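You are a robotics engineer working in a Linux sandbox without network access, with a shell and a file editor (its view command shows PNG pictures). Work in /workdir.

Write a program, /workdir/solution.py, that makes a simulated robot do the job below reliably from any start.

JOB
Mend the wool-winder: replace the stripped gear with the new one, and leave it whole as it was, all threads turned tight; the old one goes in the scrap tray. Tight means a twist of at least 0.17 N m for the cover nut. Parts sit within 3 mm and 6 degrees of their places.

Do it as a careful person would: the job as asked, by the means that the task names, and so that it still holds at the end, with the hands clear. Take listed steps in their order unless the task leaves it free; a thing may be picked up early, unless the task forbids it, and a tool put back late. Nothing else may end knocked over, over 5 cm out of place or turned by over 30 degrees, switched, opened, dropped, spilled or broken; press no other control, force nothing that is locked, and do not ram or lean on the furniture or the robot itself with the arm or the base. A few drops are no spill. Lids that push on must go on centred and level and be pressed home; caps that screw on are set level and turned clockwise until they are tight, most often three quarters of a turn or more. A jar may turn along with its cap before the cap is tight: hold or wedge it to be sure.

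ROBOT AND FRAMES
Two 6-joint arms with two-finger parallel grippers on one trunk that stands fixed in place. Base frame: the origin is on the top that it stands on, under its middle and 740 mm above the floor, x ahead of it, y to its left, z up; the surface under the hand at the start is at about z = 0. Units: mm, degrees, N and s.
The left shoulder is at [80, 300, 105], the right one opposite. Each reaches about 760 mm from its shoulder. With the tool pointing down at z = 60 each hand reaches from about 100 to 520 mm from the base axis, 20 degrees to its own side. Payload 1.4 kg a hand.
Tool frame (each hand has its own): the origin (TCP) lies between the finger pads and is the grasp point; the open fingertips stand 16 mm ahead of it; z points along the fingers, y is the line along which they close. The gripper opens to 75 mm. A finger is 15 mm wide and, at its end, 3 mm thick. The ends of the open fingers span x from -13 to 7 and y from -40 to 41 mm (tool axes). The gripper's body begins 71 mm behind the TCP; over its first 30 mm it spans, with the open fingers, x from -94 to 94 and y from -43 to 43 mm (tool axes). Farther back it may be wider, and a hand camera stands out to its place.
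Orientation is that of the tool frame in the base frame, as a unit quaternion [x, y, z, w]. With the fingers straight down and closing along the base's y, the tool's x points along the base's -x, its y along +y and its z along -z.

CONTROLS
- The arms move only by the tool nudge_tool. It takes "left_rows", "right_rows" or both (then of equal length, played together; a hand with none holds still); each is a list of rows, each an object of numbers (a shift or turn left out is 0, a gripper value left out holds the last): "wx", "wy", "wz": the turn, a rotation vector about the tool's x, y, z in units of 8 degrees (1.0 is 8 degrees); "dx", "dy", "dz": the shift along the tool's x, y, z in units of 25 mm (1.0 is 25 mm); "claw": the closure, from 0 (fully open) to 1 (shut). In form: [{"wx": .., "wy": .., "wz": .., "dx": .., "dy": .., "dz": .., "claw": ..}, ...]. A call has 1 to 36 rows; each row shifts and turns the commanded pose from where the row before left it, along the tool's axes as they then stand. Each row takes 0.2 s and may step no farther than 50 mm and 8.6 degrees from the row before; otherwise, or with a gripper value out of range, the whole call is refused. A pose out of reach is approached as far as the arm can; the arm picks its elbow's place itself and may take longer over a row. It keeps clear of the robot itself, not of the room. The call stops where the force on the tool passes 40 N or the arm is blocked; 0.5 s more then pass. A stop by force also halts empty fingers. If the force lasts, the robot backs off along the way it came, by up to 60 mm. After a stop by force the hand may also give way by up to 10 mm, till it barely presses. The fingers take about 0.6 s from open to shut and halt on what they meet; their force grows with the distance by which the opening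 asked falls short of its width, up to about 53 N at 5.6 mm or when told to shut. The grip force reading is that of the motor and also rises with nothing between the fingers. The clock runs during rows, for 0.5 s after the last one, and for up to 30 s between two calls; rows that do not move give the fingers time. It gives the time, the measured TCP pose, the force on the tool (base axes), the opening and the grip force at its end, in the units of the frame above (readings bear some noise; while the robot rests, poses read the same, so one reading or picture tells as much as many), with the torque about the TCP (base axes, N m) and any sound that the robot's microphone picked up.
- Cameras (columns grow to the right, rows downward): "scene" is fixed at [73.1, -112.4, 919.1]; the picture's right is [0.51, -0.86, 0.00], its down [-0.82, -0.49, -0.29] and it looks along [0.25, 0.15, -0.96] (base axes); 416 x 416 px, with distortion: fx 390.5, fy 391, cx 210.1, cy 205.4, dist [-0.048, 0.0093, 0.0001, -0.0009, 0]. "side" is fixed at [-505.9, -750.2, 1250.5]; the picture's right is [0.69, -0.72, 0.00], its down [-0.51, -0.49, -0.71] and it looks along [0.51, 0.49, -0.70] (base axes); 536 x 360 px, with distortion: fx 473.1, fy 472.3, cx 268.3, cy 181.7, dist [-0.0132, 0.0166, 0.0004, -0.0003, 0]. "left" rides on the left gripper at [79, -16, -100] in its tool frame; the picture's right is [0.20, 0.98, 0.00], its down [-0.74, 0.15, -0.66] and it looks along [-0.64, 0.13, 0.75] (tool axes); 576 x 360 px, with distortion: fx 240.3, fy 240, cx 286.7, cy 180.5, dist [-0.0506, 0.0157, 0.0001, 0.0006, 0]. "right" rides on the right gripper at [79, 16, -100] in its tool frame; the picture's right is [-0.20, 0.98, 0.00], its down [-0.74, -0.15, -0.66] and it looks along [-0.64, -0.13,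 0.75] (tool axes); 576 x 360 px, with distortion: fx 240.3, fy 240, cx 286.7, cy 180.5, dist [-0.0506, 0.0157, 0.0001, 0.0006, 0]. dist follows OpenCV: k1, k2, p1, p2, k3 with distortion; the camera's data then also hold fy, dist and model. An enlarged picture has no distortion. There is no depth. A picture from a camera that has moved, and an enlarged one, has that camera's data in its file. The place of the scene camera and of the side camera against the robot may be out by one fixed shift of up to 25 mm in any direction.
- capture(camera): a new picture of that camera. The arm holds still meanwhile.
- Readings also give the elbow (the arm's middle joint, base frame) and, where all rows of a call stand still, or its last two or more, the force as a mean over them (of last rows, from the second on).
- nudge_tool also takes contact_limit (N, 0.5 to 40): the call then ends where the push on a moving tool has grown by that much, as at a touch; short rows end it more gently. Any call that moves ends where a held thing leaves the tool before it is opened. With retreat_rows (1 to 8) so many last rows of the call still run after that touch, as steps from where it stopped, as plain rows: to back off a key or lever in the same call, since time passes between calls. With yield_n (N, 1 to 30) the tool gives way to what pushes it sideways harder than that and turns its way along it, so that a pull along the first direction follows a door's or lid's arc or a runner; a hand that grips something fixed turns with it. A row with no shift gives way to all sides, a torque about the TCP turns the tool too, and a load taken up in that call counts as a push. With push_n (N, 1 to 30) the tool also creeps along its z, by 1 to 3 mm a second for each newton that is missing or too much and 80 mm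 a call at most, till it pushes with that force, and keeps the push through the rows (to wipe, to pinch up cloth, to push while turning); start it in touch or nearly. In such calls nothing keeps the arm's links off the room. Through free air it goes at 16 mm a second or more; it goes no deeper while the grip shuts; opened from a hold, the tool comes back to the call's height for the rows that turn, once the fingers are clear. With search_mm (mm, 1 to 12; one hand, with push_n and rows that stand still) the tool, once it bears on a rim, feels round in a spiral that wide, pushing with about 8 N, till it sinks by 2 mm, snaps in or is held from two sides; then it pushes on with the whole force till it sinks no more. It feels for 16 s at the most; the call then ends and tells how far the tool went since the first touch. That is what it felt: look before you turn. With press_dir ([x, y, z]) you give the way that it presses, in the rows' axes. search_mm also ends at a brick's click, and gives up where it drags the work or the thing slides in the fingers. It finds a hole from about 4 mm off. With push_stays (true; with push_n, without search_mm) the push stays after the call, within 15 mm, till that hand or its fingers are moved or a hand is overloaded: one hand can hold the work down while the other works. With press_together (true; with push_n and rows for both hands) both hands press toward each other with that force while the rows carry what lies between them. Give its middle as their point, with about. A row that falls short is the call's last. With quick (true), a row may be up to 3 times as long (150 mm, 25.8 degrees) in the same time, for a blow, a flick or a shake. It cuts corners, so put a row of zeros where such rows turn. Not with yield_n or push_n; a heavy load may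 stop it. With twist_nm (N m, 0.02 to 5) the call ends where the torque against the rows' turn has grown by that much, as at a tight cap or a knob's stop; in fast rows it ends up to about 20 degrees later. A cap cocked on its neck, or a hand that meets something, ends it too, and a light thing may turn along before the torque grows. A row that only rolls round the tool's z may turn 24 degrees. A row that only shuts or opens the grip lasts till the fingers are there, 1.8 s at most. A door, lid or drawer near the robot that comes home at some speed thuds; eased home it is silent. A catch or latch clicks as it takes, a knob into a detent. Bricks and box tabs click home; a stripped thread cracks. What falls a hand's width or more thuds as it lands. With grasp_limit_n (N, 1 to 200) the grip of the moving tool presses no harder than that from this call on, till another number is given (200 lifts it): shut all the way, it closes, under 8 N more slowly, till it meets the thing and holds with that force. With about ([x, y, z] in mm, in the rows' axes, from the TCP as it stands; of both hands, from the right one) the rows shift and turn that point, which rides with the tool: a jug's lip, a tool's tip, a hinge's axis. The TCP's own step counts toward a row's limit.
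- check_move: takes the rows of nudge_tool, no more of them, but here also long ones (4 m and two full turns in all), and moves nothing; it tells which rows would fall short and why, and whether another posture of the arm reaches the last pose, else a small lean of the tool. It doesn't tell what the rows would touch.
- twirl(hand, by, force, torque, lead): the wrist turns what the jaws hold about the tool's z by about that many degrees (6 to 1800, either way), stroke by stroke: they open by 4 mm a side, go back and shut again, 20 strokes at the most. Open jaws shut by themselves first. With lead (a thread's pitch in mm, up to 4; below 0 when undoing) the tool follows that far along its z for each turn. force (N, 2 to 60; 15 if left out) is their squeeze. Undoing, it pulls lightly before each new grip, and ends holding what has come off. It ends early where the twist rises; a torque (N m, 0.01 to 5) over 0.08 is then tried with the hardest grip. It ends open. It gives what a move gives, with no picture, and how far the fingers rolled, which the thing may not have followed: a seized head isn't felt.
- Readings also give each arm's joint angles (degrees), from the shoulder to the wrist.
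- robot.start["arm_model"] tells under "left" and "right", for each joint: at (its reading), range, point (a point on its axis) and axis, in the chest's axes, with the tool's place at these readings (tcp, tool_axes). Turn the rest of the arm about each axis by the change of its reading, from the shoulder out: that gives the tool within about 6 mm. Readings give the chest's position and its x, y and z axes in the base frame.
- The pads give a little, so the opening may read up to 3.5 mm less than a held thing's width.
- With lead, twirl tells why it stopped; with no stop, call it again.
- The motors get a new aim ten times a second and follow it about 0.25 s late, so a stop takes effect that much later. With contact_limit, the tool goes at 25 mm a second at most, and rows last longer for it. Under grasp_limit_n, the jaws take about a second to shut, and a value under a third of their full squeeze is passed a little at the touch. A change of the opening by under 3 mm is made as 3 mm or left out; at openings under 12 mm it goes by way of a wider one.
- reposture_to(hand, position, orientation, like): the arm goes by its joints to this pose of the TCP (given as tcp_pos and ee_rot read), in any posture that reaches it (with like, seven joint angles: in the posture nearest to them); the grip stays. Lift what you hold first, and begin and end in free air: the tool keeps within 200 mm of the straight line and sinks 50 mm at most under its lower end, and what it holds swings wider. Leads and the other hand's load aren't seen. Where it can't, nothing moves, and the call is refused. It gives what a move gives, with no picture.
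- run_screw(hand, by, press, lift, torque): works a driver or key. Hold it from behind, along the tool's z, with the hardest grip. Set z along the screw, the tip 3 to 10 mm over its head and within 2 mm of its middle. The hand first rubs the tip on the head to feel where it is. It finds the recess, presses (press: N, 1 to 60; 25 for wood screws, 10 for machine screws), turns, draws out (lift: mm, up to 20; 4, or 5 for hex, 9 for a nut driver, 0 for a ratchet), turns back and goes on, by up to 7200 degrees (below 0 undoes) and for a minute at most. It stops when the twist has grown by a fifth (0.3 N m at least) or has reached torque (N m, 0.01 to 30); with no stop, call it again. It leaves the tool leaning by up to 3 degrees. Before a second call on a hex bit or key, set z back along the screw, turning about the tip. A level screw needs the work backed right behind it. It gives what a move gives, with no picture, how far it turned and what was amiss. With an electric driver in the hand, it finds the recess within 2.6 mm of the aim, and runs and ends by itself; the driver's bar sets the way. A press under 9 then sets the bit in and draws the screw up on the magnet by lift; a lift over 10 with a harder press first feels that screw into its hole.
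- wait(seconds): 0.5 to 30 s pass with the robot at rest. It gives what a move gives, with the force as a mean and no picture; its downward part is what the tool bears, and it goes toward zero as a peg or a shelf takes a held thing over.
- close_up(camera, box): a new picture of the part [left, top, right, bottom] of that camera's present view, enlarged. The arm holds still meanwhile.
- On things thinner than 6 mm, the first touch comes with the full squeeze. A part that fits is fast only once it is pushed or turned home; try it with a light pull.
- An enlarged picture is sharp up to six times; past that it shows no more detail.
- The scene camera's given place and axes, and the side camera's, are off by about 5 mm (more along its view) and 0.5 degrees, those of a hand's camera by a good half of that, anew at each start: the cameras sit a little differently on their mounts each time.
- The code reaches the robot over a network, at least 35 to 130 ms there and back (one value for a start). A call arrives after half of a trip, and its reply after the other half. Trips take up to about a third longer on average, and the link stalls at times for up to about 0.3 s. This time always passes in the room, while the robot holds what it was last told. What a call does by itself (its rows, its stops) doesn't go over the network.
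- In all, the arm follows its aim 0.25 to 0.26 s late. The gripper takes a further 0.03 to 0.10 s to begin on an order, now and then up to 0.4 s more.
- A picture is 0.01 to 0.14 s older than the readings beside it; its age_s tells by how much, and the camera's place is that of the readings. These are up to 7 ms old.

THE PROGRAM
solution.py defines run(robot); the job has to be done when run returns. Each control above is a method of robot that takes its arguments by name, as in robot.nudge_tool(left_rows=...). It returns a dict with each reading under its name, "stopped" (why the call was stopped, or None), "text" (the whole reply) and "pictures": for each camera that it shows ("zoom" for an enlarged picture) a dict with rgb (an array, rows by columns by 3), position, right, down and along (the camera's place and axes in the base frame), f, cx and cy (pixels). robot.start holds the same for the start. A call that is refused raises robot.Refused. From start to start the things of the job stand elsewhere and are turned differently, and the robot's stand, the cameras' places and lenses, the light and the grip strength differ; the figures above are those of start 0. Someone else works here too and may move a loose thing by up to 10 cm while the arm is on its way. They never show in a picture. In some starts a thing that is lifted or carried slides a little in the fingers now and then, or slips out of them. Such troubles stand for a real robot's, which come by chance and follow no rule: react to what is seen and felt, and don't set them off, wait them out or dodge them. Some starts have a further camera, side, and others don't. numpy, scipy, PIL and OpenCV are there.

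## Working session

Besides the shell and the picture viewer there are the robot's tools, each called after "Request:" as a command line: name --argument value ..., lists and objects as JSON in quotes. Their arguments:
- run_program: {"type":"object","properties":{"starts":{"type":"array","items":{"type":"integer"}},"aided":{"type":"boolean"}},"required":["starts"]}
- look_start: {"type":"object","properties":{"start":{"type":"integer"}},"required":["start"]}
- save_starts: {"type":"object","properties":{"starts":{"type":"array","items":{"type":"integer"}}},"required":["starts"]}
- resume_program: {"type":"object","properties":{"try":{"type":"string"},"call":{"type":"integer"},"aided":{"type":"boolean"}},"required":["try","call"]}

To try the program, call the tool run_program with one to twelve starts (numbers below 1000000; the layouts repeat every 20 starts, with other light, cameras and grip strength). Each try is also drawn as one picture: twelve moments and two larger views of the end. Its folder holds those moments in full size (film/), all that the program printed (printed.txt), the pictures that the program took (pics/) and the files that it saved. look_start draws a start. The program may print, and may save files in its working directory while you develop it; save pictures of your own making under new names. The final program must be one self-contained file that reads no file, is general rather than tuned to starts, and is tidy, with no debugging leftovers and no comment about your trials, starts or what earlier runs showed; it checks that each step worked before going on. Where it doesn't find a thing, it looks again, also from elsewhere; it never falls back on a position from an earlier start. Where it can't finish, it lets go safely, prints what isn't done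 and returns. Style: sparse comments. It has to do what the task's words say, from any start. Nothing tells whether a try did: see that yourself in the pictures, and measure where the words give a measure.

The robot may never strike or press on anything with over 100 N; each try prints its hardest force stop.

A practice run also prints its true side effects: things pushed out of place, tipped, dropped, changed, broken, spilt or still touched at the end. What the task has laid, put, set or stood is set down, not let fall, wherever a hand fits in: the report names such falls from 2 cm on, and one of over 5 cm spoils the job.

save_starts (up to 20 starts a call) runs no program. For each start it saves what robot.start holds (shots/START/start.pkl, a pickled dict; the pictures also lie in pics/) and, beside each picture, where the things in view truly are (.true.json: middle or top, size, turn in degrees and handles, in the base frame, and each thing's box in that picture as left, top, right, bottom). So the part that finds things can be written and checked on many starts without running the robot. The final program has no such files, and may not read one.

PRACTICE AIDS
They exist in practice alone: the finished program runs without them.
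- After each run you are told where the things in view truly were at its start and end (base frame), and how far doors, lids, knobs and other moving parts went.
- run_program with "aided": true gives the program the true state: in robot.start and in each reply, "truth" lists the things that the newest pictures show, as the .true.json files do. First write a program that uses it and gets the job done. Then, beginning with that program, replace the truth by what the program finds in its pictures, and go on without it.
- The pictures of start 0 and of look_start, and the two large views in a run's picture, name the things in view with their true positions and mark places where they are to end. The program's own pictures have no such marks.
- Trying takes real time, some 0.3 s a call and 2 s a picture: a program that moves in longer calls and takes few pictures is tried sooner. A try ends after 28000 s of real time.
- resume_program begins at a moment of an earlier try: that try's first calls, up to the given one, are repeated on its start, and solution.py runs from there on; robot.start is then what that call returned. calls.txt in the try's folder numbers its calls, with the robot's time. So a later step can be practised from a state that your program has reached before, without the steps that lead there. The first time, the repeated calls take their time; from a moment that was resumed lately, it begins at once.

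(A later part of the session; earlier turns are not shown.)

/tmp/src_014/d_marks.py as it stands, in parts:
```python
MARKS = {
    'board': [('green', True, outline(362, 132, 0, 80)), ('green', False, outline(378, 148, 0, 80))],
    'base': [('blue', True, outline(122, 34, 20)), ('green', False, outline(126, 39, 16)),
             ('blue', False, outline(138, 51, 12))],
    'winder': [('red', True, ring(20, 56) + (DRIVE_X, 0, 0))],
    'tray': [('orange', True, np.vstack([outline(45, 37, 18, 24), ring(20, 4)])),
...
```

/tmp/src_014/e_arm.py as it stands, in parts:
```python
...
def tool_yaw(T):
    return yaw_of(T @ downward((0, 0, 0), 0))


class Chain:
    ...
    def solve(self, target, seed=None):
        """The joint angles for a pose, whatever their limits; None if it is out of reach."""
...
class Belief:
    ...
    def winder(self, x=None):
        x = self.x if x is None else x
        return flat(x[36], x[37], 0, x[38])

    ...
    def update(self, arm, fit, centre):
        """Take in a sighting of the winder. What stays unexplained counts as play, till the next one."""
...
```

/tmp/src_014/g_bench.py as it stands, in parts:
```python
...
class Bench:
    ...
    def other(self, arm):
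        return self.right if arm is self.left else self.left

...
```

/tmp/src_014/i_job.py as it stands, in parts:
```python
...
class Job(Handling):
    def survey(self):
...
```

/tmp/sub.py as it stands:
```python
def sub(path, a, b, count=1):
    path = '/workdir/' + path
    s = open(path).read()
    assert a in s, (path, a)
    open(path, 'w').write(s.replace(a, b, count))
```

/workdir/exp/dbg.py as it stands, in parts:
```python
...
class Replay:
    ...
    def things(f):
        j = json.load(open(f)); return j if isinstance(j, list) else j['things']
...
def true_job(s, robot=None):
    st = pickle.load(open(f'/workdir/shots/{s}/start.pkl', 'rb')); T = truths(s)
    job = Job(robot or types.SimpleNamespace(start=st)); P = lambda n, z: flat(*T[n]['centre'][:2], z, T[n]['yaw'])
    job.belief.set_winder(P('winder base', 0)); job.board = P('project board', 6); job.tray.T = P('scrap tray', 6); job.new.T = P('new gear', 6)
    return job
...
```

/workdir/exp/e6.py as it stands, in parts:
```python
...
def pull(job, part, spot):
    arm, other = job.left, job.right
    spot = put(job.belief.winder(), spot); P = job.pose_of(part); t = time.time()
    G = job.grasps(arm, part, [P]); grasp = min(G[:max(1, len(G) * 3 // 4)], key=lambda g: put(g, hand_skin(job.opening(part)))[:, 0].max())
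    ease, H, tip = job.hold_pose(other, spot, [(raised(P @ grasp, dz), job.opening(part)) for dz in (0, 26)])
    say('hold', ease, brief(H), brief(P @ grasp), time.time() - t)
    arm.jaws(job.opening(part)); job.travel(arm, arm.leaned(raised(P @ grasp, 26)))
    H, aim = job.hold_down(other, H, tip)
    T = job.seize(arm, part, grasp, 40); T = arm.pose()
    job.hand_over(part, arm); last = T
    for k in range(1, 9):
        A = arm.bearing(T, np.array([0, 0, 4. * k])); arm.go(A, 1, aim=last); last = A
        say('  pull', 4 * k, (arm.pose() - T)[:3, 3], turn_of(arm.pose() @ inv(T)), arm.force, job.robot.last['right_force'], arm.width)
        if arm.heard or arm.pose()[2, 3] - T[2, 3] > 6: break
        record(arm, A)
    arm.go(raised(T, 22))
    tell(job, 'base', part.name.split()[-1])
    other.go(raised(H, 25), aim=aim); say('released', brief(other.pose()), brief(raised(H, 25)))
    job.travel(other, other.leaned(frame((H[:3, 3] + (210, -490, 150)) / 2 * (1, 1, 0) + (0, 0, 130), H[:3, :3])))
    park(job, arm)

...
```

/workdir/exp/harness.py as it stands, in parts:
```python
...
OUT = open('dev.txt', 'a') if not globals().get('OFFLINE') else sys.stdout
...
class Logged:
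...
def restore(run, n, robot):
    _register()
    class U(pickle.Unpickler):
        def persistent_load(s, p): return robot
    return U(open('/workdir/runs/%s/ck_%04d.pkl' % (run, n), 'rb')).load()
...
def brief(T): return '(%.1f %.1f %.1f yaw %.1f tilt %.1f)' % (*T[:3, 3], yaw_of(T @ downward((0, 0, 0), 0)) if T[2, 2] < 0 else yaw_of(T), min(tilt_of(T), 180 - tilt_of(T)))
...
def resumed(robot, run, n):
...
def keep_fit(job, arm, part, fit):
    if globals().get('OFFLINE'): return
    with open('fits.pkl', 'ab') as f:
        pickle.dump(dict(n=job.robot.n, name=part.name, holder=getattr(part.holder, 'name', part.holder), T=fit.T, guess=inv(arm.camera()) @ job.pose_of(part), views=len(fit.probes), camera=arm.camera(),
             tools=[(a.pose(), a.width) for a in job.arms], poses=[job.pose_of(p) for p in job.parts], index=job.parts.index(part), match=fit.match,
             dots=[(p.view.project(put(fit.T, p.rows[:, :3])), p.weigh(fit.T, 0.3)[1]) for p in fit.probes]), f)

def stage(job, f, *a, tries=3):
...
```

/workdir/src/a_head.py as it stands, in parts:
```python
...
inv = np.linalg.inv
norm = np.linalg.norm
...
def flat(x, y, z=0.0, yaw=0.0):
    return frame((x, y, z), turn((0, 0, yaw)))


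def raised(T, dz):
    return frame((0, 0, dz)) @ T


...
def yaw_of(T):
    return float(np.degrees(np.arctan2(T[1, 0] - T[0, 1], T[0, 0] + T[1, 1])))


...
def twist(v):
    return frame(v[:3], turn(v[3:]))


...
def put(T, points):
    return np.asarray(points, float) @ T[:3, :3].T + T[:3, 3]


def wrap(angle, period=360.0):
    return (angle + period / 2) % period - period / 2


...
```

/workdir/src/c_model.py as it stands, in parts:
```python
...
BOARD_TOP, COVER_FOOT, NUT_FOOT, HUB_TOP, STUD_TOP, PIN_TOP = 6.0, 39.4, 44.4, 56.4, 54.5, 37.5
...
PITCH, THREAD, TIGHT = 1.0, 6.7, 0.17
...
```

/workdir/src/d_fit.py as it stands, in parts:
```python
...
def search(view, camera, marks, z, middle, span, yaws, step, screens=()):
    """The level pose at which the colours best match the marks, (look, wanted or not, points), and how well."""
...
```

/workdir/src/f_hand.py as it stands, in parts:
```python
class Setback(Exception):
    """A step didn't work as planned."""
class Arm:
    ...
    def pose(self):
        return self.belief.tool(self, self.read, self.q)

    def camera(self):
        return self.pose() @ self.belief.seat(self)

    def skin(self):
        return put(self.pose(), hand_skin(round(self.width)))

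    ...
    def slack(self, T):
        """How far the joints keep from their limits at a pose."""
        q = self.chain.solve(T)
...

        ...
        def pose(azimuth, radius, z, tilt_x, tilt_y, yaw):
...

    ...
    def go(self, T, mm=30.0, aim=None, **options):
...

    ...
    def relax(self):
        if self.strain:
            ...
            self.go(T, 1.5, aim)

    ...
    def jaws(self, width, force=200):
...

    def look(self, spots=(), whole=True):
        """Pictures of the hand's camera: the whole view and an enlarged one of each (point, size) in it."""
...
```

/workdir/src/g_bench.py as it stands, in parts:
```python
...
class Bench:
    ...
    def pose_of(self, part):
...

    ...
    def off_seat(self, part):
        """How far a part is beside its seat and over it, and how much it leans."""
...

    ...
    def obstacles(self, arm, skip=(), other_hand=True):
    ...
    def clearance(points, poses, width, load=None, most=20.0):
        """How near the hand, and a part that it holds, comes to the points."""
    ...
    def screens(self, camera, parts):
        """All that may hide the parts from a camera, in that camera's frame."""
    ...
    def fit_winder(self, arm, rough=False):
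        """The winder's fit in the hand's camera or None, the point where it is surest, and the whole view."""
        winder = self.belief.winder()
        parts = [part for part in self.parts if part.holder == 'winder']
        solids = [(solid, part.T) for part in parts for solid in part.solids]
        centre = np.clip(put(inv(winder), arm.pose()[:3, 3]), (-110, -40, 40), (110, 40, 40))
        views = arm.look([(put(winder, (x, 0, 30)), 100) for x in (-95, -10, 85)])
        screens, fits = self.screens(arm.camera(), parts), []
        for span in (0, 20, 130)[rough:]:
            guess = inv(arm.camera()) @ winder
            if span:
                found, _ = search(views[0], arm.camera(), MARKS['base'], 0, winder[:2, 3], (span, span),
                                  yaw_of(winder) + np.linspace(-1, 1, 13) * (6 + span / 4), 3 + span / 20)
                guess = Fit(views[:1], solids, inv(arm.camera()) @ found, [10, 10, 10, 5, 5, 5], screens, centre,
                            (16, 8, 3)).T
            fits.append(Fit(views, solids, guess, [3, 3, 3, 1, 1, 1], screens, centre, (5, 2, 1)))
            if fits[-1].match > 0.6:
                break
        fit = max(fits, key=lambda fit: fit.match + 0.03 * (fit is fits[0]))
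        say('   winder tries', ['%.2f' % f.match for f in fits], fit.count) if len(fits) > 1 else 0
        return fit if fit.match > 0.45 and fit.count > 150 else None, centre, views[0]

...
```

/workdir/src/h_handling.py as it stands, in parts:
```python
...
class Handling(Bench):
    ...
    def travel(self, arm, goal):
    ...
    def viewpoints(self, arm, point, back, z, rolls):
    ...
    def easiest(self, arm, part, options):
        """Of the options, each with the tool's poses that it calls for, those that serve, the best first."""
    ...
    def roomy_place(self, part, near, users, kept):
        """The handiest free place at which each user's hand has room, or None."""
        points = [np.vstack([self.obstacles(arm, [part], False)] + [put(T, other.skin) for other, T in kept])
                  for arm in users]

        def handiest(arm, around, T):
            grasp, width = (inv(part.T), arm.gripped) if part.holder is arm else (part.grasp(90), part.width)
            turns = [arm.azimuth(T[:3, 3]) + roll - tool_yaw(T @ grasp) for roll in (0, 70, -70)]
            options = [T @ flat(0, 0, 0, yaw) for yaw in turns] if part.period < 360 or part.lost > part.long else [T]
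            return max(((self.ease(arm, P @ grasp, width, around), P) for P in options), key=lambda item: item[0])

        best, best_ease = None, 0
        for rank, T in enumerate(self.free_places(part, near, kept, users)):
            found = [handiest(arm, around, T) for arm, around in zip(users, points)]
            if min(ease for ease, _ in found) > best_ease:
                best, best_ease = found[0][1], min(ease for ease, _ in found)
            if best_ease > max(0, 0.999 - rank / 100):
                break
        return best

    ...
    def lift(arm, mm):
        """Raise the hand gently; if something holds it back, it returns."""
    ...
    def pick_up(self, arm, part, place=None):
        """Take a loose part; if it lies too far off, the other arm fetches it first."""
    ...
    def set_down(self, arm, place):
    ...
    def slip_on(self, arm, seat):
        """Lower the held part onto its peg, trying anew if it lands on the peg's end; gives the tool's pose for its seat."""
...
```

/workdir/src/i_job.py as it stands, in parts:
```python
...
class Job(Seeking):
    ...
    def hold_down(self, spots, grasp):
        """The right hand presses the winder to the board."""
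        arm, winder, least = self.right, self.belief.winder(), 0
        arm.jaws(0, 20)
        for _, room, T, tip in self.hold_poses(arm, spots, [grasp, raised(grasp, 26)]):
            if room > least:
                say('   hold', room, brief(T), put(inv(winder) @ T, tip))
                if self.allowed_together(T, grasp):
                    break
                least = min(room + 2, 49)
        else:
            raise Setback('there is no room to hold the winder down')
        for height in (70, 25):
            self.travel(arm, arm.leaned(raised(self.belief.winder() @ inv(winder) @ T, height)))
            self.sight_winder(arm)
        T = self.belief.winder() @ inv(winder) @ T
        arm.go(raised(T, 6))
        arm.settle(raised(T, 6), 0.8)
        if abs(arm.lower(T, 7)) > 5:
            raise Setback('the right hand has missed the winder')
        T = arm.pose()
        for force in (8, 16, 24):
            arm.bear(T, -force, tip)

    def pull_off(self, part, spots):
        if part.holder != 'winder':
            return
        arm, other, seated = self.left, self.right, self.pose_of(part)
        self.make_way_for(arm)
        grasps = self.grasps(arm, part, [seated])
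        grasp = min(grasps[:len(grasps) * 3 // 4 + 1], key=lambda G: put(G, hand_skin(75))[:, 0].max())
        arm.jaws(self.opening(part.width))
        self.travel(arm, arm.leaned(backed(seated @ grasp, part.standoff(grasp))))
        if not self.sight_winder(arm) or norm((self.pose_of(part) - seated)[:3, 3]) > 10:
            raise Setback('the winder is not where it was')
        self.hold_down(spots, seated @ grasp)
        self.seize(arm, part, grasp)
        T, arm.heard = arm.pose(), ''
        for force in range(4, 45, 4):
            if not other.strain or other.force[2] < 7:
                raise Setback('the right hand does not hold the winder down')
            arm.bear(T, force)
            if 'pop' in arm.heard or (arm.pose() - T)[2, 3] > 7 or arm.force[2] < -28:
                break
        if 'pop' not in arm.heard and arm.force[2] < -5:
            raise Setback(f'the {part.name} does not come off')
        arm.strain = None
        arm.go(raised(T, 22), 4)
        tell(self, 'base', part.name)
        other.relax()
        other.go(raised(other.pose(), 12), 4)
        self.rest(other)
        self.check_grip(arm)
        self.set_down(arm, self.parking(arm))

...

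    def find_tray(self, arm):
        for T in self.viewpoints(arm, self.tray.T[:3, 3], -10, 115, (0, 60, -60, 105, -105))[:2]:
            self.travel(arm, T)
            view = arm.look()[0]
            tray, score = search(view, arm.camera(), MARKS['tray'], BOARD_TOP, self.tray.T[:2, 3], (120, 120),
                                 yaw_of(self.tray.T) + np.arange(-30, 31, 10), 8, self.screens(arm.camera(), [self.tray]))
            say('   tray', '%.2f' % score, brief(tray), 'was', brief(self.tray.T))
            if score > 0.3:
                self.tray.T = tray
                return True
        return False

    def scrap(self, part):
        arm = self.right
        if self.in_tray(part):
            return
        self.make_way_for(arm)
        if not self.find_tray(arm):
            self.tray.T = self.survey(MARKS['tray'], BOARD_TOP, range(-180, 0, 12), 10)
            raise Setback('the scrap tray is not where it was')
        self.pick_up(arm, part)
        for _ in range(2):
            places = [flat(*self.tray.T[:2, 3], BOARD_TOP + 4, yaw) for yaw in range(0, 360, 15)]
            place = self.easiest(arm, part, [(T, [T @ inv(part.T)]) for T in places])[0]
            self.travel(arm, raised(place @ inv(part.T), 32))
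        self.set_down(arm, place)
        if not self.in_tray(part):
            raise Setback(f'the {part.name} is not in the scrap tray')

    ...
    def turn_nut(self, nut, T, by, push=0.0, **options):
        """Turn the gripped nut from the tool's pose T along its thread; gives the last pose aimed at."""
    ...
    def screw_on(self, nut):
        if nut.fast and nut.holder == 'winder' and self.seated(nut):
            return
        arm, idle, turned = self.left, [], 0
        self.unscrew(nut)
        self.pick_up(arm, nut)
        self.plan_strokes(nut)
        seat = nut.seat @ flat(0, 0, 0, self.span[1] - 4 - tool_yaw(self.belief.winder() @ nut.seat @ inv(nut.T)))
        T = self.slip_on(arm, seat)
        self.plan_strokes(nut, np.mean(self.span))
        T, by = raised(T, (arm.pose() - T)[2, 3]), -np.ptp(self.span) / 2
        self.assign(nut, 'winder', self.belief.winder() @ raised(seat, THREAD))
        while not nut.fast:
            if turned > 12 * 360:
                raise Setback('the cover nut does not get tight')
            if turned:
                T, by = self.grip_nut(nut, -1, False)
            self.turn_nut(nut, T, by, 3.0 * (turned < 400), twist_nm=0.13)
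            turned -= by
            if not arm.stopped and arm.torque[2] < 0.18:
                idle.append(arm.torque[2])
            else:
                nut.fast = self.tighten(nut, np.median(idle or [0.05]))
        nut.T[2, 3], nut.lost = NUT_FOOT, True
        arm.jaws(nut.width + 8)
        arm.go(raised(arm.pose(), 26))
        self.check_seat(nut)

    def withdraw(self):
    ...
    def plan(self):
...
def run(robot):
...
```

```bash
cd /workdir; cat exp/harness.py exp/full.py exp/e9.py exp/mock.py exp/dbg.py; cat /tmp/dry.sh; cat show.sh
```

```text
# ================= development harness (not part of the final program)
import pickle, time, sys, os, types
np.set_printoptions(precision=2, suppress=True, linewidth=200)
OUT = open('dev.txt', 'a') if not globals().get('OFFLINE') else sys.stdout
def say(*a):
    print(*a, file=OUT); OUT.flush()
class Logged:
    def __init__(s, robot, n=0):
        s.r, s.n, s.log, s.truth, s.start, s.Refused, s.t = robot, n, [], {}, robot.start, robot.Refused, 0
        s.keep('start', {}, robot.start, 0)
    def keep(s, name, kw, rep, dt):
        for t in rep.get('truth') or []: s.truth[t['name']] = t
        r = dict(rep); s.t = r.get('time_s', s.t)
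        r['pictures'] = {c: {k: v for k, v in p.items() if k != 'rgb'} for c, p in (rep.get('pictures') or {}).items()}
        with open('log.pkl', 'ab') as f: pickle.dump(dict(n=s.n, name=name, kw=kw, rep=r, dt=dt), f)
        s.last = rep
    def __getattr__(s, name):
        def call(**kw):
            t = time.time(); rep = getattr(s.r, name)(**kw); s.n += 1
            s.keep(name, kw, rep, time.time() - t)
            if name == 'nudge_tool' and 'out of reach' in rep['text']: say('      [%d] %s' % (s.n, rep['text'][rep['text'].find('out of reach') + 47:][:200].split(chr(10))[0]))
            if rep.get('stopped') or rep.get('heard'): say('      [%d] %s heard=%s' % (s.n, (rep.get('stopped') or '')[:110], rep.get('heard')))
            return rep
        return call
def _register():
    m = types.ModuleType('sol_dev'); sys.modules['sol_dev'] = m
    for k, v in list(globals().items()):
        if isinstance(v, type) and v.__module__ in (__name__, 'sol_dev', 'builtins') and k[0].isupper() and v.__name__ == k:
            v.__module__ = 'sol_dev'; setattr(m, k, v)
def checkpoint(job, tag=''):
    _register()
    class P(pickle.Pickler):
        def persistent_id(s, o): return 'robot' if isinstance(o, Logged) else None
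    with open('ck_%04d.pkl' % job.robot.n, 'wb') as f: P(f).dump(job)
    say('== checkpoint', job.robot.n, tag, 't=%.0f' % job.robot.t)
def restore(run, n, robot):
    _register()
    class U(pickle.Unpickler):
        def persistent_load(s, p): return robot
    return U(open('/workdir/runs/%s/ck_%04d.pkl' % (run, n), 'rb')).load()
def tell(job, *names, cam='left'):
    r = job.robot.capture(camera=cam)
    for t in r.get('truth') or []:
        if any(n in t['name'] for n in names): say('      truth', t['name'], t.get('centre'), t['yaw'], t.get('tilt'), t.get('foot_top_z'))
def brief(T): return '(%.1f %.1f %.1f yaw %.1f tilt %.1f)' % (*T[:3, 3], yaw_of(T @ downward((0, 0, 0), 0)) if T[2, 2] < 0 else yaw_of(T), min(tilt_of(T), 180 - tilt_of(T)))
def record(arm, aim):
    with open('stiff.pkl', 'ab') as f: pickle.dump((arm.name, arm.reading_for(aim, arm.q)[1], arm.q, arm.force, arm.torque), f)
def resumed(robot, run, n):
    job = restore(run, n, Logged(robot, n))
    start = pickle.load(open('/workdir/shots/%d/start.pkl' % (int(run.split('start')[1].split('_')[0]) % 20), 'rb'))
    fresh = Job(types.SimpleNamespace(start=start))
    for k, v in vars(fresh).items():
        if not hasattr(job, k): setattr(job, k, v)
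    if not hasattr(job.belief, 'play'): job.belief.play = fresh.belief.play
    for a, b in zip(job.arms, fresh.arms):
        for k, v in vars(b).items():
            if not hasattr(a, k): setattr(a, k, v)
    for a, b in zip(job.parts, fresh.parts):
        vars(a).update({k: v for k, v in vars(b).items() if k not in ('holder', 'T')})
        if run < '011' and a.holder == 'winder': a.T = a.seat
    return job
def keep_fit(job, arm, part, fit):
    if globals().get('OFFLINE'): return
    with open('fits.pkl', 'ab') as f:
        pickle.dump(dict(n=job.robot.n, name=part.name, holder=getattr(part.holder, 'name', part.holder), T=fit.T, guess=inv(arm.camera()) @ job.pose_of(part), views=len(fit.probes), camera=arm.camera(),
             tools=[(a.pose(), a.width) for a in job.arms], poses=[job.pose_of(p) for p in job.parts], index=job.parts.index(part), match=fit.match,
             dots=[(p.view.project(put(fit.T, p.rows[:, :3])), p.weigh(fit.T, 0.3)[1]) for p in fit.probes]), f)

def stage(job, f, *a, tries=3):
    import traceback
    for k in range(tries):
        say('=====', f.__name__, *[getattr(x, 'name', '') for x in a], 'n', job.robot.n, 't %.0f' % job.robot.t, time.strftime('%H:%M:%S'))
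        try:
            f(*a); checkpoint(job, f.__name__); return True
        except Setback as e:
            say('SETBACK', e); tell(job, ''); checkpoint(job, 'setback')
            for arm in job.arms:
                if arm.held and arm.width < arm.held.width - 5: job.assign(arm.held, None)
                if arm.held: arm.go(raised(arm.pose(), 20), 3); job.set_down(arm, job.parking(arm))
                else: arm.jaws(min(75, arm.width + 15)); arm.go(raised(arm.pose(), 25), 5)
    raise RuntimeError('gave up')

def run(robot):
    job = Job(Logged(robot))
    job.work(job.plan())

def run(robot):
    job = Job(Logged(robot))
    job.work(job.plan()[:3])
exec(open('/workdir/exp/dbg.py').read())
import traceback
say = lambda *a: None
checkpoint = tell = lambda *a, **k: None
class Mock:
    Refused = RuntimeError
    def __init__(s, st):
        s.start, s.n, s.t, s.notes, s.job = st, 0, 0, [], None
        s.state = {k: v for k, v in st.items() if k.startswith(('left_', 'right_'))}; s.step = ''
    def check_move(s, **kw): return {'text': 'every row is in reach'}
    def nudge_tool(s, left_rows=None, right_rows=None, **kw):
        job = s.job; s.n += 1
        arm = job.left if left_rows else job.right; rows = left_rows or right_rows; T, q, w = arm.read, arm.q, arm.width; worst = 99; poses = []
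        for r in rows:
            v = np.array([r.get(k, 0) for k in ('dx', 'dy', 'dz', 'wx', 'wy', 'wz')]) * (25, 25, 25, 8, 8, 8)
            assert norm(v[:3]) <= 50 and norm(v[3:]) <= 8.6
            T = T @ twist(v); q2 = arm.chain.solve(T, q); q = q if q2 is None else q2; worst = min(worst, -50 if q2 is None else arm.chain.slack(q)); poses.append(T)
            if 'claw' in r: w = 75 * (1 - r['claw']); w = (arm.held.width if arm.held else s.gripped) if r['claw'] == 1 else w
        s.t += 0.5 + 0.2 * len(rows)
        if worst < 0: s.notes.append('%s %s limit %.0f at %s' % (s.step, arm.name, worst, brief(T)))
        other = job.other(arm); c = job.clearance(put(other.pose(), hand_skin(round(other.width))), poses, w, None, 30)
        if c < 8: s.notes.append('%s hands %.0f' % (s.step, c))
        if len(rows) > 3 and not s.quiet:
            c = job.clearance(job.obstacles(arm, [p for p in job.parts if norm((job.pose_of(p) - T)[:2, 3]) < 4 or norm((job.pose_of(p) - poses[0])[:2, 3]) < 4]), poses[1:], w)
            if c < 1.5: s.notes.append('%s %s clearance %.1f at %s' % (s.step, arm.name, c, brief(poses[0]) + brief(T) + str([p.name for p in job.parts if p.holder is not arm and job.clearance(put(job.pose_of(p), p.skin), poses[1:], w) < 1.5])))
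        h = arm.name + '_'
        s.state.update({h + 'tcp_pos': T[:3, 3], h + 'ee_rot': Rotation.from_matrix(T[:3, :3]).as_quat(), h + 'grip_width': w, h + 'joint angles': np.insert(q, 2, 0)})
        return dict(s.state, stopped=None, heard='')
    gripped, quiet = 0, False
def mock_job(s):
    st = pickle.load(open(f'/workdir/shots/{s}/start.pkl', 'rb')); robot = Mock(st); job = robot.job = true_job(s, robot)
    job.survey = lambda: None; job.sight_winder = job.sight = job.spot = lambda *a, **k: True
    def grip(arm, part, force): robot.gripped = part.width; arm.jaws(0); robot.gripped = 0
    job.grip = grip; turn_nut = job.turn_nut
    def turning(nut, T, by, push=0, **kw):
        r = turn_nut(nut, T, by); job.left.torque = np.array([0, 0, 0.4 * (nut.T[2, 3] < NUT_FOOT - 0.01 and by < 0)]); return r
    job.turn_nut = turning; job.sits = lambda p: True
    for arm in job.arms:
        def lower(T, beyond, arm=arm):
            robot.quiet = True; arm.go(raised(T, THREAD * (arm.held in job.nuts and T[2, 3] > 50)), 5); robot.quiet = False; return 0
        def bear(T, force, aim, at=0, arm=arm): arm.heard += 'pop snap'; return T
        arm.lower, arm.bear, arm.find_fingertips, arm.look = lower, bear, lambda: True, lambda *a, **k: [None]
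    return job
def dry(s):
    global search
    job = mock_job(s); t0 = time.time(); real = search; search = lambda *a, **k: (job.tray.T, 1); places = []
    for what, step, *things in job.plan():
        job.robot.step = what[:18]
        try: step(*things)
        except Setback as e: job.robot.notes.append('%s SETBACK %s' % (what, e)); break
        if things and things[0].holder is None: places.append('%s(%.0f,%.0f)' % (things[0].name.split()[-1], *things[0].T[:2, 3]))
    else: job.withdraw()
    search = real
    print(s, 'calls', job.robot.n, 't %.0f' % job.robot.t, 'cpu %.0f' % (time.time() - t0), *places)
    for n in list(dict.fromkeys(job.robot.notes))[:6]: print('    ', n)
    return job
if __name__ == '__main__' and sys.argv[1:]:
    for s in sys.argv[1:]: dry(int(s)); sys.stdout.flush()
import pickle, glob, sys, time
from PIL import Image
for f in sorted(glob.glob('/workdir/src/[a-z]_*.py')): exec(compile(open(f).read(), f, 'exec'))
np.set_printoptions(precision=2, suppress=True, linewidth=170)
def show(fit, k=0, scale=2.0, crop=True):
    p = fit.probes[k]; v = p.view
    im = cv2.resize(v.rgb, None, fx=scale, fy=scale, interpolation=cv2.INTER_CUBIC)
    uv = (v.project(put(fit.T, p.rows[:, :3])) + .5) * scale - .5
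    t = p.weigh(fit.T, 0.3)[1]
    for q, w in zip(uv, t):
        cv2.circle(im, tuple(np.int32(q * 16)), 16, (255, 255, 0) if w > .5 else (255, 0, 255), -1, cv2.LINE_AA, 4)
    if crop:
        lo = np.maximum(uv.min(0) - 25, 0).astype(int); hi = (uv.max(0) + 25).astype(int)
        im = im[lo[1]:hi[1], lo[0]:hi[0]]
    return im
def wire(im, v, T, solid, scale, col=(0, 255, 255)):
    uv = (v.project(put(T, solid.points)) + .5) * scale - .5
    cv2.polylines(im, [cv2.convexHull(np.int32(uv * 16))], True, col, 1, cv2.LINE_AA, 4)
def sheet(ims, out='/workdir/pics/m.png', width=1900):
    x = y = h = 0; pos = []
    for im in ims:
        if x + im.shape[1] > width and x: x = 0; y += h; h = 0
        pos.append((x, y)); x += im.shape[1] + 2; h = max(h, im.shape[0] + 2)
    W = Image.new('RGB', (max(p[0] + im.shape[1] for p, im in zip(pos, ims)), y + h))
    for p, im in zip(pos, ims): W.paste(Image.fromarray(np.ascontiguousarray(im)), p)
    W.save(out)
def shots(run, h='left'):
    """groups of pictures at one hand pose: (index, reading, [views], truth)"""
    L = pickle.load(open(f'/workdir/runs/{run}/log.pkl', 'rb')); out = []; last = None; fresh = True
    for i, l in enumerate(L):
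        r = l['rep']
        if h + '_tcp_pos' in r: last = r; fresh = True
        if l['kw'].get('camera') == h:
            if fresh: out.append((i, last, [], r.get('truth'))); fresh = False
            out[-1][2].append(View(list(r['pictures'].values())[0]))
    return out
def tool_of(r, h='left'): return frame(r[h + '_tcp_pos'], Rotation.from_quat(r[h + '_ee_rot']).as_matrix())
OFFLINE = True
os_ = __import__('os')
exec(compile(open('/workdir/exp/harness.py').read(), 'harness', 'exec'))
def load_log(run):
    L = []
    with open(f'/workdir/runs/{run}/log.pkl', 'rb') as f:
        while True:
            try: L.append(pickle.load(f))
            except EOFError: break
    files = sorted(glob.glob(f'/workdir/runs/{run}/pics/*.png'), key=lambda f: int(f.split('/')[-1].split('_')[0]))
    todo = [l for l in L[1:] if l['rep']['pictures']]
    later = [f for f in files if not f.split('/')[-1].startswith('000_')]
    if not 0 <= len(later) - len(todo) <= 1: print('pictures', len(later), 'calls', len(todo))
    for l, f in zip(todo, later[-len(todo):] if len(later) > len(todo) else later): l['file'] = f
    return L
def with_rgb(run, l):
    for c, p in l['rep'].get('pictures', {}).items():
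        if 'rgb' not in p: p['rgb'] = np.array(Image.open(l.get('file') or '/workdir/runs/%s/pics/000_%s.png' % (run, c)).convert('RGB'))
    return l['rep']
class Replay:
    """gives the logged replies in order"""
    Refused = RuntimeError
    def __init__(s, run, n=0):
        s.run, s.L, s.n, s.t = run, {l['n']: l for l in load_log(run)}, n, 0
        s.start = with_rgb(run, s.L[0]) if 0 in s.L else None
    def __getattr__(s, name):
        def call(**kw):
            s.n += 1; l = s.L[s.n]; assert l['name'] == name, (s.n, l['name'], name)
            s.last = with_rgb(s.run, l); return s.last
        return call
def replay(run, n): return restore(run, n, Replay(run, n))
import json
def truths(s):
    def things(f):
        j = json.load(open(f)); return j if isinstance(j, list) else j['things']
    return {t['name']: t for f in sorted(glob.glob(f'/workdir/shots/{s}/pics/*.true.json')) for t in things(f) if 'centre' in t and t['centre'][2] > 0}
def true_job(s, robot=None):
    st = pickle.load(open(f'/workdir/shots/{s}/start.pkl', 'rb')); T = truths(s)
    job = Job(robot or types.SimpleNamespace(start=st)); P = lambda n, z: flat(*T[n]['centre'][:2], z, T[n]['yaw'])
    job.belief.set_winder(P('winder base', 0)); job.board = P('project board', 6); job.tray.T = P('scrap tray', 6); job.new.T = P('new gear', 6)
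    return job
def rectify(view, T, z, centre, half, scale=10, gain=1.0, circles=()):
    """top view of the plane z of the body whose pose in the camera is T"""
    n = int(2 * half * scale); g = (np.arange(n) + .5) / scale - half
    X, Y = np.meshgrid(centre[0] + g, centre[1] - g)
    uv = view.project(put(T, np.stack([X, Y, 0 * X + z], -1))).astype(np.float32)
    im = cv2.remap(view.rgb, uv[..., 0], uv[..., 1], cv2.INTER_CUBIC)
    im = (255 * (im / 255.) ** (1 / gain)).astype(np.uint8)
    for r in circles: cv2.circle(im, (n * 8 - 8, n * 8 - 8), int(r * scale * 16), (255, 0, 255), 1, cv2.LINE_AA, 4)
    return im
def sightings(run, ns, extra=None):
    """for checkpoints followed by sight_winder: (fit, views at that pose)"""
    out = []
    for n in ns:
        job = replay(run, n); arm = job.left; L = job.robot.L; views = []; k = n + 1
        while k in L and L[k]['name'] in ('capture', 'close_up'):
            views.append(View(list(with_rgb(run, L[k])['pictures'].values())[0])); k += 1
        arm.read = views[0].T @ inv(arm.mount)
        out.append((job, views))
    return out
cd /workdir; export OMP_NUM_THREADS=1; python3 exp/mock.py $1 > /tmp/m1.txt 2>&1 & python3 exp/mock.py $2 > /tmp/m2.txt 2>&1; wait; cat /tmp/m1.txt /tmp/m2.txt | cut -c1-200
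#!/bin/bash
# show.sh run [grep -v patterns]
R=$(ls -d /workdir/runs/$1* | head -1); tail -n 4 $R/printed.txt
sed 's/stopped in row \([0-9]*\) (\(left\|right\) hand): the force on the tool changed by as much as was asked.*heard/touch \1 heard/; s/ heard=None//; s/  */ /g; s/\[ /[/g' $R/dev.txt | cut -c1-${W:-170}
```

```bash
cd /workdir; cat /tmp/sub.py; cat > /tmp/ed1.py <<'EOF'
exec(open('/tmp/sub.py').read())
J='/workdir/src/i_job.py'
sub(J, '''    def find_tray(self, arm):
        for T in self.viewpoints(arm, self.tray.T[:3, 3], -10, 115, (0, 60, -60, 105, -105))[:2]:
            self.travel(arm, T)
            view = arm.look()[0]
            tray, score = search(view, arm.camera(), MARKS['tray'], BOARD_TOP, self.tray.T[:2, 3], (120, 120),
                                 yaw_of(self.tray.T) + np.arange(-30, 31, 10), 8, self.screens(arm.camera(), [self.tray]))
            say('   tray', '%.2f' % score, brief(tray), 'was', brief(self.tray.T))
            if score > 0.3:
                self.tray.T = tray
                return True
        return False
''', '''    def sight_tray(self, arm):
        view, tray = arm.look()[0], self.tray
        T, score = search(view, arm.camera(), MARKS['tray'], BOARD_TOP, tray.T[:2, 3], (120, 120),
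                          yaw_of(tray.T) + np.arange(-30, 31, 10), 8, self.screens(arm.camera(), [tray]))
        say('   tray', '%.2f' % score, brief(T), 'was', brief(tray.T))
        if score > 0.3:
            tray.T = T
        return score > 0.3

    def find_tray(self, arm):
        for T in self.viewpoints(arm, self.tray.T[:3, 3], -10, 115, (0, 60, -60, 105, -105))[:2]:
            self.travel(arm, T)
            if self.sight_tray(arm):
                return
        self.tray.T = self.survey(MARKS['tray'], BOARD_TOP, range(-180, 0, 12), 10)
        raise Setback('the scrap tray is not where it was')
''')
sub(J, '''        if not self.find_tray(arm):
            self.tray.T = self.survey(MARKS['tray'], BOARD_TOP, range(-180, 0, 12), 10)
            raise Setback('the scrap tray is not where it was')
        self.pick_up(arm, part)
        for _ in range(2):
            places = [flat(*self.tray.T[:2, 3], BOARD_TOP + 4, yaw) for yaw in range(0, 360, 15)]
            place = self.easiest(arm, part, [(T, [T @ inv(part.T)]) for T in places])[0]
            self.travel(arm, raised(place @ inv(part.T), 32))
        self.set_down(arm, place)
''', '''        self.find_tray(arm)
        self.pick_up(arm, part)
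        places = [flat(*self.tray.T[:2, 3], BOARD_TOP + 4, yaw) for yaw in range(0, 360, 15)]
        place = self.easiest(arm, part, [(T, [T @ inv(part.T)]) for T in places])[0]
        self.travel(arm, raised(place @ inv(part.T), 32))
        if not self.sight_tray(arm) or norm((self.tray.T - place)[:2, 3]) > 12:
            raise Setback('the scrap tray is not where it was')
        self.set_down(arm, place)
''')
sub(J, '''        T, by = raised(T, (arm.pose() - T)[2, 3]), -np.ptp(self.span) / 2
''', '''        T, by = raised(T, (arm.pose() - T)[2, 3]), -np.ptp(self.span) - wrap(tool_yaw(T) - self.span[1])
''')
sub(J, '''            T = arm.pose()
        else:
            self.pick_up(arm, part, self.belief.winder() @ part.seat)
            T, arm.heard = self.slip_on(arm, part.seat), ''
        for force in range(4, 41, 4):
            home = 'snap' in arm.heard
            arm.bear(raised(T, (arm.pose() - T)[2, 3]), -force)
            if home or arm.force[2] > 30:
                break
        arm.strain = arm.strain and (T, arm.strain[1])
        arm.relax()
''', '''            T, arm.heard = arm.pose(), ''
        else:
            self.pick_up(arm, part, self.belief.winder() @ part.seat)
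            T, arm.heard = self.slip_on(arm, part.seat), ''
        for force in range(4, 41, 4):
            home = 'snap' in arm.heard
            arm.bear(raised(T, (arm.pose() - T)[2, 3]), -force)
            if home or arm.force[2] > 30:
                break
        arm.relax()
''')
H='/workdir/src/h_handling.py'
sub(H, '''            options = [T @ flat(0, 0, 0, yaw) for yaw in turns] if part.period < 360 or part.lost > part.long else [T]
''', '''            options = [T @ flat(0, 0, 0, yaw) for yaw in turns] if may_turn else [T]
''')
sub(H, '''                  for arm in users]

        def handiest''', '''                  for arm in users]
        may_turn = part.period < 360 or (part.lost and not part.long)

        def handiest''')
G='/workdir/src/g_bench.py'
sub(G, '''        say('   winder tries', ['%.2f' % f.match for f in fits], fit.count) if len(fits) > 1 else 0
''', '''        say('   winder tries' * (len(fits) > 1), ['%.2f' % f.match for f in fits], fit.count, skip=len(fits) < 2)
''')
EOF
python3 /tmp/ed1.py
python3 - <<'EOF'
import re
p='/workdir/exp/harness.py'; s=open(p).read()
s=s.replace("def say(*a):\n    print(*a, file=OUT); OUT.flush()","def say(*a, skip=False):\n    if not skip: print(*a, file=OUT); OUT.flush()")
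i=s.index('def resumed('); j=s.index('def keep_fit(')
s=s[:i]+'''def resumed(robot, run, n):
    job = restore(run, n, Logged(robot, n))
    start = pickle.load(open('/workdir/shots/%d/start.pkl' % (int(run.split('start')[1].split('_')[0]) % 20), 'rb'))
    fresh = Job(types.SimpleNamespace(start=start))
    for a, b in [(job, fresh), *zip(job.arms, fresh.arms), *zip(job.parts, fresh.parts)]:
        for k, v in vars(b).items():
            if not hasattr(a, k): setattr(a, k, v)
    return job
def keep_sheets(job, part, point, sheets):
    if globals().get('OFFLINE'): return
    checkpoint(job, 'sheets %s %s' % (part.name, point))
    with open('sheets.pkl', 'ab') as f:
        pickle.dump(dict(n=job.robot.n, index=job.parts.index(part), point=point, cameras=[inv(s.back) for s in sheets]), f)
'''+s[j:]
i=s.index('def stage(')
s=s[:i]
open(p,'w').write(s)
p='/workdir/exp/dbg.py'; s=open(p).read()
s=s.replace("job.new.T = P('new gear', 6)\n","job.new.T = P('new gear', 6); job.scene_shift = np.eye(4)\n")
open(p,'w').write(s)
EOF
cat > exp/mock.py <<'EOF'
exec(open('/workdir/exp/dbg.py').read())
import traceback
say = lambda *a, **k: None
checkpoint = tell = lambda *a, **k: None
class Mock:
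    Refused = RuntimeError
    def __init__(s, st):
        s.start, s.n, s.t, s.notes, s.job = st, 0, 0, [], None
        s.state = {k: v for k, v in st.items() if k.startswith(('left_', 'right_'))}; s.step = ''; s.high = {}; s.foot = 999
    def check_move(s, **kw): return {'text': 'every row is in reach'}
    def nudge_tool(s, left_rows=None, right_rows=None, **kw):
        job = s.job; s.n += 1
        arm = job.left if left_rows else job.right; rows = left_rows or right_rows; T, q, w = arm.read, arm.q, arm.width; worst = 99; poses = []
        for r in rows:
            v = np.array([r.get(k, 0) for k in ('dx', 'dy', 'dz', 'wx', 'wy', 'wz')]) * (25, 25, 25, 8, 8, 8)
            assert norm(v[:3]) <= 50 and norm(v[3:]) <= 8.6
            T = T @ twist(v); q2 = arm.chain.solve(T, q); q = q if q2 is None else q2; worst = min(worst, -50 if q2 is None else arm.chain.slack(q)); poses.append(T)
            if 'claw' in r: w = 75 * (1 - r['claw']); w = (arm.gripped if arm.held else s.gripped) if r['claw'] == 1 else w
            if arm.held:
                P = put(T @ arm.held.T, arm.held.skin); s.high[arm.held.name] = max(s.high.get(arm.held.name, 0), P[:, 2].min())
                s.foot = min(s.foot, *(norm(P[:, :2] - a.foot, axis=1).min() for a in job.arms))
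        s.t += 0.5 + 0.2 * len(rows)
        if worst < 0: s.notes.append('%s %s limit %.0f at %s' % (s.step, arm.name, worst, brief(T)))
        c = job.clearance(arm.other.skin(), poses, w, None, 30)
        if c < 8: s.notes.append('%s hands %.0f' % (s.step, c))
        if len(rows) > 3 and not s.quiet:
            skip = [p for p in job.parts if norm((job.pose_of(p) - T)[:2, 3]) < 4 or norm((job.pose_of(p) - poses[0])[:2, 3]) < 4 or p is s.target]
            c = job.clearance(job.obstacles(arm, skip), poses[1:], w)
            if c < 1.5: s.notes.append('%s %s clearance %.1f at %s' % (s.step, arm.name, c, brief(poses[0]) + brief(T) + str([p.name for p in job.parts if p.holder is not arm and job.clearance(put(job.pose_of(p), p.skin), poses[1:], w) < 1.5])))
            if arm.held and norm((T - poses[0])[:2, 3]) > 15:
                c = job.clearance(job.obstacles(arm), poses[1:], w, arm.held)
                if c < 2: s.notes.append('%s %s load clearance %.1f at %s' % (s.step, arm.name, c, brief(poses[0]) + brief(T)))
        h = arm.name + '_'
        s.state.update({h + 'tcp_pos': T[:3, 3], h + 'ee_rot': Rotation.from_matrix(T[:3, :3]).as_quat(), h + 'grip_width': w, h + 'joint angles': np.insert(q, 2, 0), 'right_force': [0, 0, 20]})
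        return dict(s.state, stopped=None, heard='')
    gripped, quiet, target = 0, False, None
def mock_job(s):
    st = pickle.load(open(f'/workdir/shots/{s}/start.pkl', 'rb')); robot = Mock(st); job = robot.job = true_job(s, robot)
    job.sight_winder = job.sight = job.spot = job.sight_tray = job.seated = lambda *a, **k: True
    job.look_round = lambda *a: None
    def grip(arm, part, width, force): robot.gripped = arm.gripped = width; arm.jaws(0); robot.gripped = 0
    job.grip = grip; turn_nut = job.turn_nut
    def turning(nut, T, by, push=0, **kw):
        r = turn_nut(nut, T, by); job.left.torque = np.array([0, 0, 0.4 * (nut.T[2, 3] < NUT_FOOT - 0.01 and by < 0)]); return r
    job.turn_nut = turning; job.nut_comes_off = lambda nut: job.lift(job.left, 11)
    job.seated = lambda p: max(job.off_seat(p)[:2]) < 2.8
    for arm in job.arms:
        def lower(T, beyond, arm=arm):
            robot.quiet = True; arm.go(raised(T, THREAD * (arm.held in job.nuts and T[2, 3] > 50)), 5); robot.quiet = False; return 0
        def bear(T, force, at=0, arm=arm): arm.heard += 'pop snap'; arm.strain = T, T
        arm.lower, arm.bear, arm.find_fingertips, arm.look = lower, bear, lambda: True, lambda *a, **k: [None]
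    return job
def dry(s):
    job = mock_job(s); t0 = time.time(); places = []
    job.withdraw()
    for what, step, *things in job.plan()[1:]:
        job.robot.step = what[:18]
        try: step(*things)
        except Setback as e: job.robot.notes.append('%s SETBACK %s' % (what, e)); break
        if things and things[0].holder is None: places.append('%s(%.0f,%.0f)' % (things[0].name.split()[-1], *things[0].T[:2, 3]))
    else: job.withdraw()
    print(s, 'calls', job.robot.n, 't %.0f' % job.robot.t, 'cpu %.0f' % (time.time() - t0), *places)
    print('    high', {k.split()[-1] + k[0]: int(v) for k, v in job.robot.high.items()}, 'foot %.0f' % job.robot.foot)
    for n in list(dict.fromkeys(job.robot.notes))[:6]: print('    ', n)
    return job
if __name__ == '__main__' and sys.argv[1:]:
    for s in sys.argv[1:]: dry(int(s)); sys.stdout.flush()
EOF
time bash /tmp/dry.sh "0" "1"
```

```text
def sub(path, a, b, count=1):
    path = '/workdir/' + path
    s = open(path).read()
    assert a in s, (path, a)
    open(path, 'w').write(s.replace(a, b, count))
Traceback (most recent call last):
  File "/workdir/exp/mock.py", line 67, in <module>
    for s in sys.argv[1:]: dry(int(s)); sys.stdout.flush()
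                           ~~~^^^^^^^^
  File "/workdir/exp/mock.py", line 58, in dry
    try: step(*things)
         ~~~~^^^^^^^^^
  File "/workdir/src/i_job.py", line 155, in scrap
    if not self.find_tray(arm):
           ~~~~~~~~~~~~~~^^^^^
  File "/workdir/src/i_job.py", line 142, in find_tray
    tray, score = search(view, arm.camera(), MARKS['tray'], BOARD_TOP, self.tray.T[:2, 3], (120, 120),
                  ~~~~~~^^^^^^^^^^^^^^^^^^^^^^^^^^^^^^^^^^^^^^^^^^^^^^^^^^^^^^^^^^^^^^^^^^^^^^^^^^^^^^
  File "/workdir/src/d_fit.py", line 197, in search
    back, maps = inv(camera), {look: colour_map(view, look, screens) for look, _, _ in marks}
                                     ~~~~~~~~~~^^^^^^^^^^^^^^^^^^^^^
  File "/workdir/src/d_fit.py", line 187, in colour_map
    found = likeness(look, view.smooth)
                           ^^^^^^^^^^^
AttributeError: 'NoneType' object has no attribute 'smooth'
Traceback (most recent call last):
  File "/workdir/exp/mock.py", line 67, in <module>
    for s in sys.argv[1:]: dry(int(s)); sys.stdout.flush()
                           ~~~^^^^^^^^
  File "/workdir/exp/mock.py", line 58, in dry
    try: step(*things)
         ~~~~^^^^^^^^^
  File "/workdir/src/i_job.py", line 155, in scrap
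    if not self.find_tray(arm):
           ~~~~~~~~~~~~~~^^^^^
  File "/workdir/src/i_job.py", line 142, in find_tray
    tray, score = search(view, arm.camera(), MARKS['tray'], BOARD_TOP, self.tray.T[:2, 3], (120, 120),
                  ~~~~~~^^^^^^^^^^^^^^^^^^^^^^^^^^^^^^^^^^^^^^^^^^^^^^^^^^^^^^^^^^^^^^^^^^^^^^^^^^^^^^
  File "/workdir/src/d_fit.py", line 197, in search
    back, maps = inv(camera), {look: colour_map(view, look, screens) for look, _, _ in marks}
                                     ~~~~~~~~~~^^^^^^^^^^^^^^^^^^^^^
  File "/workdir/src/d_fit.py", line 187, in colour_map
    found = likeness(look, view.smooth)
                           ^^^^^^^^^^^
AttributeError: 'NoneType' object has no attribute 'smooth'Traceback (most recent call last):
  File "/tmp/ed1.py", line 3, in <module>
    sub(J, '''    def find_tray(self, arm):
    ~~~^^^^^^^^^^^^^^^^^^^^^^^^^^^^^^^^^^^^
            for T in self.viewpoints(arm, self.tray.T[:3, 3], -10, 115, (0, 60, -60, 105, -105))[:2]:
            ^^^^^^^^^^^^^^^^^^^^^^^^^^^^^^^^^^^^^^^^^^^^^^^^^^^^^^^^^^^^^^^^^^^^^^^^^^^^^^^^^^^^^^^^^
    ...<24 lines>...
            raise Setback('the scrap tray is not where it was')
            ^^^^^^^^^^^^^^^^^^^^^^^^^^^^^^^^^^^^^^^^^^^^^^^^^^^
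    ''')
    ^^^^
  File "<string>", line 3, in sub
FileNotFoundError: [Errno 2] No such file or directory: '/workdir//workdir/src/i_job.py'

real	0m20.591s
user	0m38.687s
sys	0m0.292s
```

```bash
cd /workdir; cat > /tmp/sub.py <<'EOF'
def sub(path, a, b, count=1):
    path = path if path.startswith('/') else '/workdir/' + path
    s = open(path).read()
    assert a in s, (path, a)
    open(path, 'w').write(s.replace(a, b, count))
EOF
python3 /tmp/ed1.py; time bash /tmp/dry.sh "0 2 4 6 8 10 12 14 16 18" "1 3 5 7 9 11 13 15 17 19"
```

```text
0 calls 572 t 1084 cpu 34 cone(370,372) wheel(250,338) nut(393,288) nut(416,215) cover(269,86) gear(231,-34) gear(373,-235)
    high {'conec': 68, 'wheelh': 76, 'nutc': 86, 'coverc': 70, 'gears': 67, 'gearn': 68} foot 167
2 calls 508 t 1034 cpu 37 cone(379,73) wheel(405,157) nut(226,220) nut(269,-57) cover(335,278) gear(366,1) gear(196,-122)
    high {'conec': 68, 'wheelh': 68, 'nutc': 101, 'coverc': 70, 'gears': 104, 'gearn': 68} foot 167
4 calls 544 t 1044 cpu 30 cone(201,46) wheel(230,263) nut(187,129) nut(404,89) cover(339,231) gear(240,-37) gear(161,-187)
    high {'conec': 68, 'wheelh': 76, 'nutc': 68, 'coverc': 70, 'gears': 67, 'gearn': 68} foot 133
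6 calls 508 t 1021 cpu 27 cone(379,326) wheel(235,326) nut(223,242) nut(223,38) cover(343,194) gear(259,-34) gear(377,-281)
    high {'conec': 68, 'wheelh': 76, 'nutc': 68, 'coverc': 70, 'gears': 67, 'gearn': 68} foot 150
8 calls 559 t 1054 cpu 31 cone(231,321) wheel(376,287) nut(389,203) nut(403,132) cover(223,117) gear(250,-51) gear(371,-249)
    high {'conec': 92, 'wheelh': 68, 'nutc': 68, 'coverc': 70, 'gears': 67, 'gearn': 68} foot 144
10 calls 532 t 1045 cpu 33 cone(207,63) wheel(396,333) nut(239,290) nut(277,25) cover(345,239) gear(216,-21) gear(354,-224)
    high {'conec': 68, 'wheelh': 68, 'nutc': 68, 'coverc': 70, 'gears': 67, 'gearn': 68} foot 167
12 calls 487 t 1016 cpu 38 cone(232,386) wheel(328,388) nut(257,327) nut(334,4) cover(247,182) gear(250,14) gear(352,-218)
    high {'conec': 92, 'wheelh': 76, 'nutc': 102, 'coverc': 70, 'gears': 67, 'gearn': 68} foot 167
14 calls 472 t 1027 cpu 37 cone(262,148) wheel(310,220) nut(394,196) nut(202,-104) cover(346,-20) gear(202,88) gear(223,-379)
    high {'conec': 68, 'wheelh': 76, 'nutc': 110, 'coverc': 70, 'gears': 67, 'gearn': 111} foot 162
16 calls 559 t 1055 cpu 30 cone(260,344) wheel(346,327) nut(377,246) nut(394,187) cover(232,112) gear(294,-51) gear(247,-243)
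    high {'conec': 68, 'wheelh': 68, 'nutc': 70, 'coverc': 70, 'gears': 67, 'gearn': 68} foot 148
18 calls 451 t 996 cpu 28 cone(334,426) wheel(216,396) nut(362,355) nut(378,56) cover(260,242) gear(345,-18) gear(225,-170)
    high {'conec': 92, 'wheelh': 76, 'nutc': 70, 'coverc': 70, 'gears': 67, 'gearn': 108} foot 156
1 calls 435 t 976 cpu 32 cone(230,354) wheel(327,413) nut(398,363) nut(213,55) cover(346,124) gear(355,-8) gear(363,-159)
    high {'conec': 68, 'wheelh': 76, 'nutc': 110, 'coverc': 110, 'gears': 67, 'gearn': 68} foot 153
3 calls 544 t 1056 cpu 38 cone(231,314) wheel(397,260) nut(314,287) nut(404,104) cover(223,98) gear(217,-70) gear(237,-188)
    high {'conec': 92, 'wheelh': 68, 'nutc': 68, 'coverc': 70, 'gears': 67, 'gearn': 68} foot 146
5 calls 531 t 1035 cpu 35 cone(234,378) wheel(330,366) nut(234,282) nut(174,18) cover(318,210) gear(174,78) gear(330,-229)
    high {'conec': 68, 'wheelh': 68, 'nutc': 68, 'coverc': 70, 'gears': 67, 'gearn': 68} foot 156
7 calls 544 t 1059 cpu 32 cone(206,196) wheel(234,306) nut(361,207) nut(313,35) cover(331,121) gear(341,-23) gear(204,-367)
    high {'conec': 92, 'wheelh': 76, 'nutc': 68, 'coverc': 70, 'gears': 67, 'gearn': 68} foot 100
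9 calls 508 t 1031 cpu 38 cone(360,12) wheel(364,468) nut(253,388) nut(277,39) cover(368,228) gear(227,-19) gear(166,-118)
    high {'conec': 107, 'wheelh': 76, 'nutc': 94, 'coverc': 70, 'gears': 107, 'gearn': 107} foot 192
11 calls 456 t 988 cpu 30 cone(228,270) wheel(321,403) nut(383,320) nut(205,197) cover(339,92) gear(221,-30) gear(324,-255)
    high {'conec': 68, 'wheelh': 76, 'nutc': 68, 'coverc': 110, 'gears': 107, 'gearn': 68} foot 146
13 calls 519 t 1032 cpu 34 cone(353,13) wheel(364,363) nut(292,370) nut(255,30) cover(315,203) gear(260,-41) gear(373,-257)
    high {'conec': 76, 'wheelh': 68, 'nutc': 110, 'coverc': 70, 'gears': 106, 'gearn': 108} foot 142
15 calls 572 t 1080 cpu 31 cone(355,-5) wheel(201,396) nut(363,296) nut(380,201) cover(308,197) gear(236,-35) gear(371,-324)
    high {'conec': 107, 'wheelh': 76, 'nutc': 68, 'coverc': 70, 'gears': 107, 'gearn': 107} foot 123
17 calls 507 t 1024 cpu 35 cone(205,201) wheel(397,181) nut(384,252) nut(194,129) cover(352,24) gear(246,-86) gear(310,-340)
    high {'conec': 68, 'wheelh': 68, 'nutc': 68, 'coverc': 109, 'gears': 106, 'gearn': 68} foot 151
19 calls 572 t 1080 cpu 35 cone(361,248) wheel(264,258) nut(422,189) nut(424,81) cover(256,78) gear(235,-90) gear(172,7)
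    high {'conec': 99, 'wheelh': 76, 'nutc': 70, 'coverc': 70, 'gears': 67, 'gearn': 68} foot 182
real	5m41.782s
user	11m3.887s
sys	0m0.464s
```

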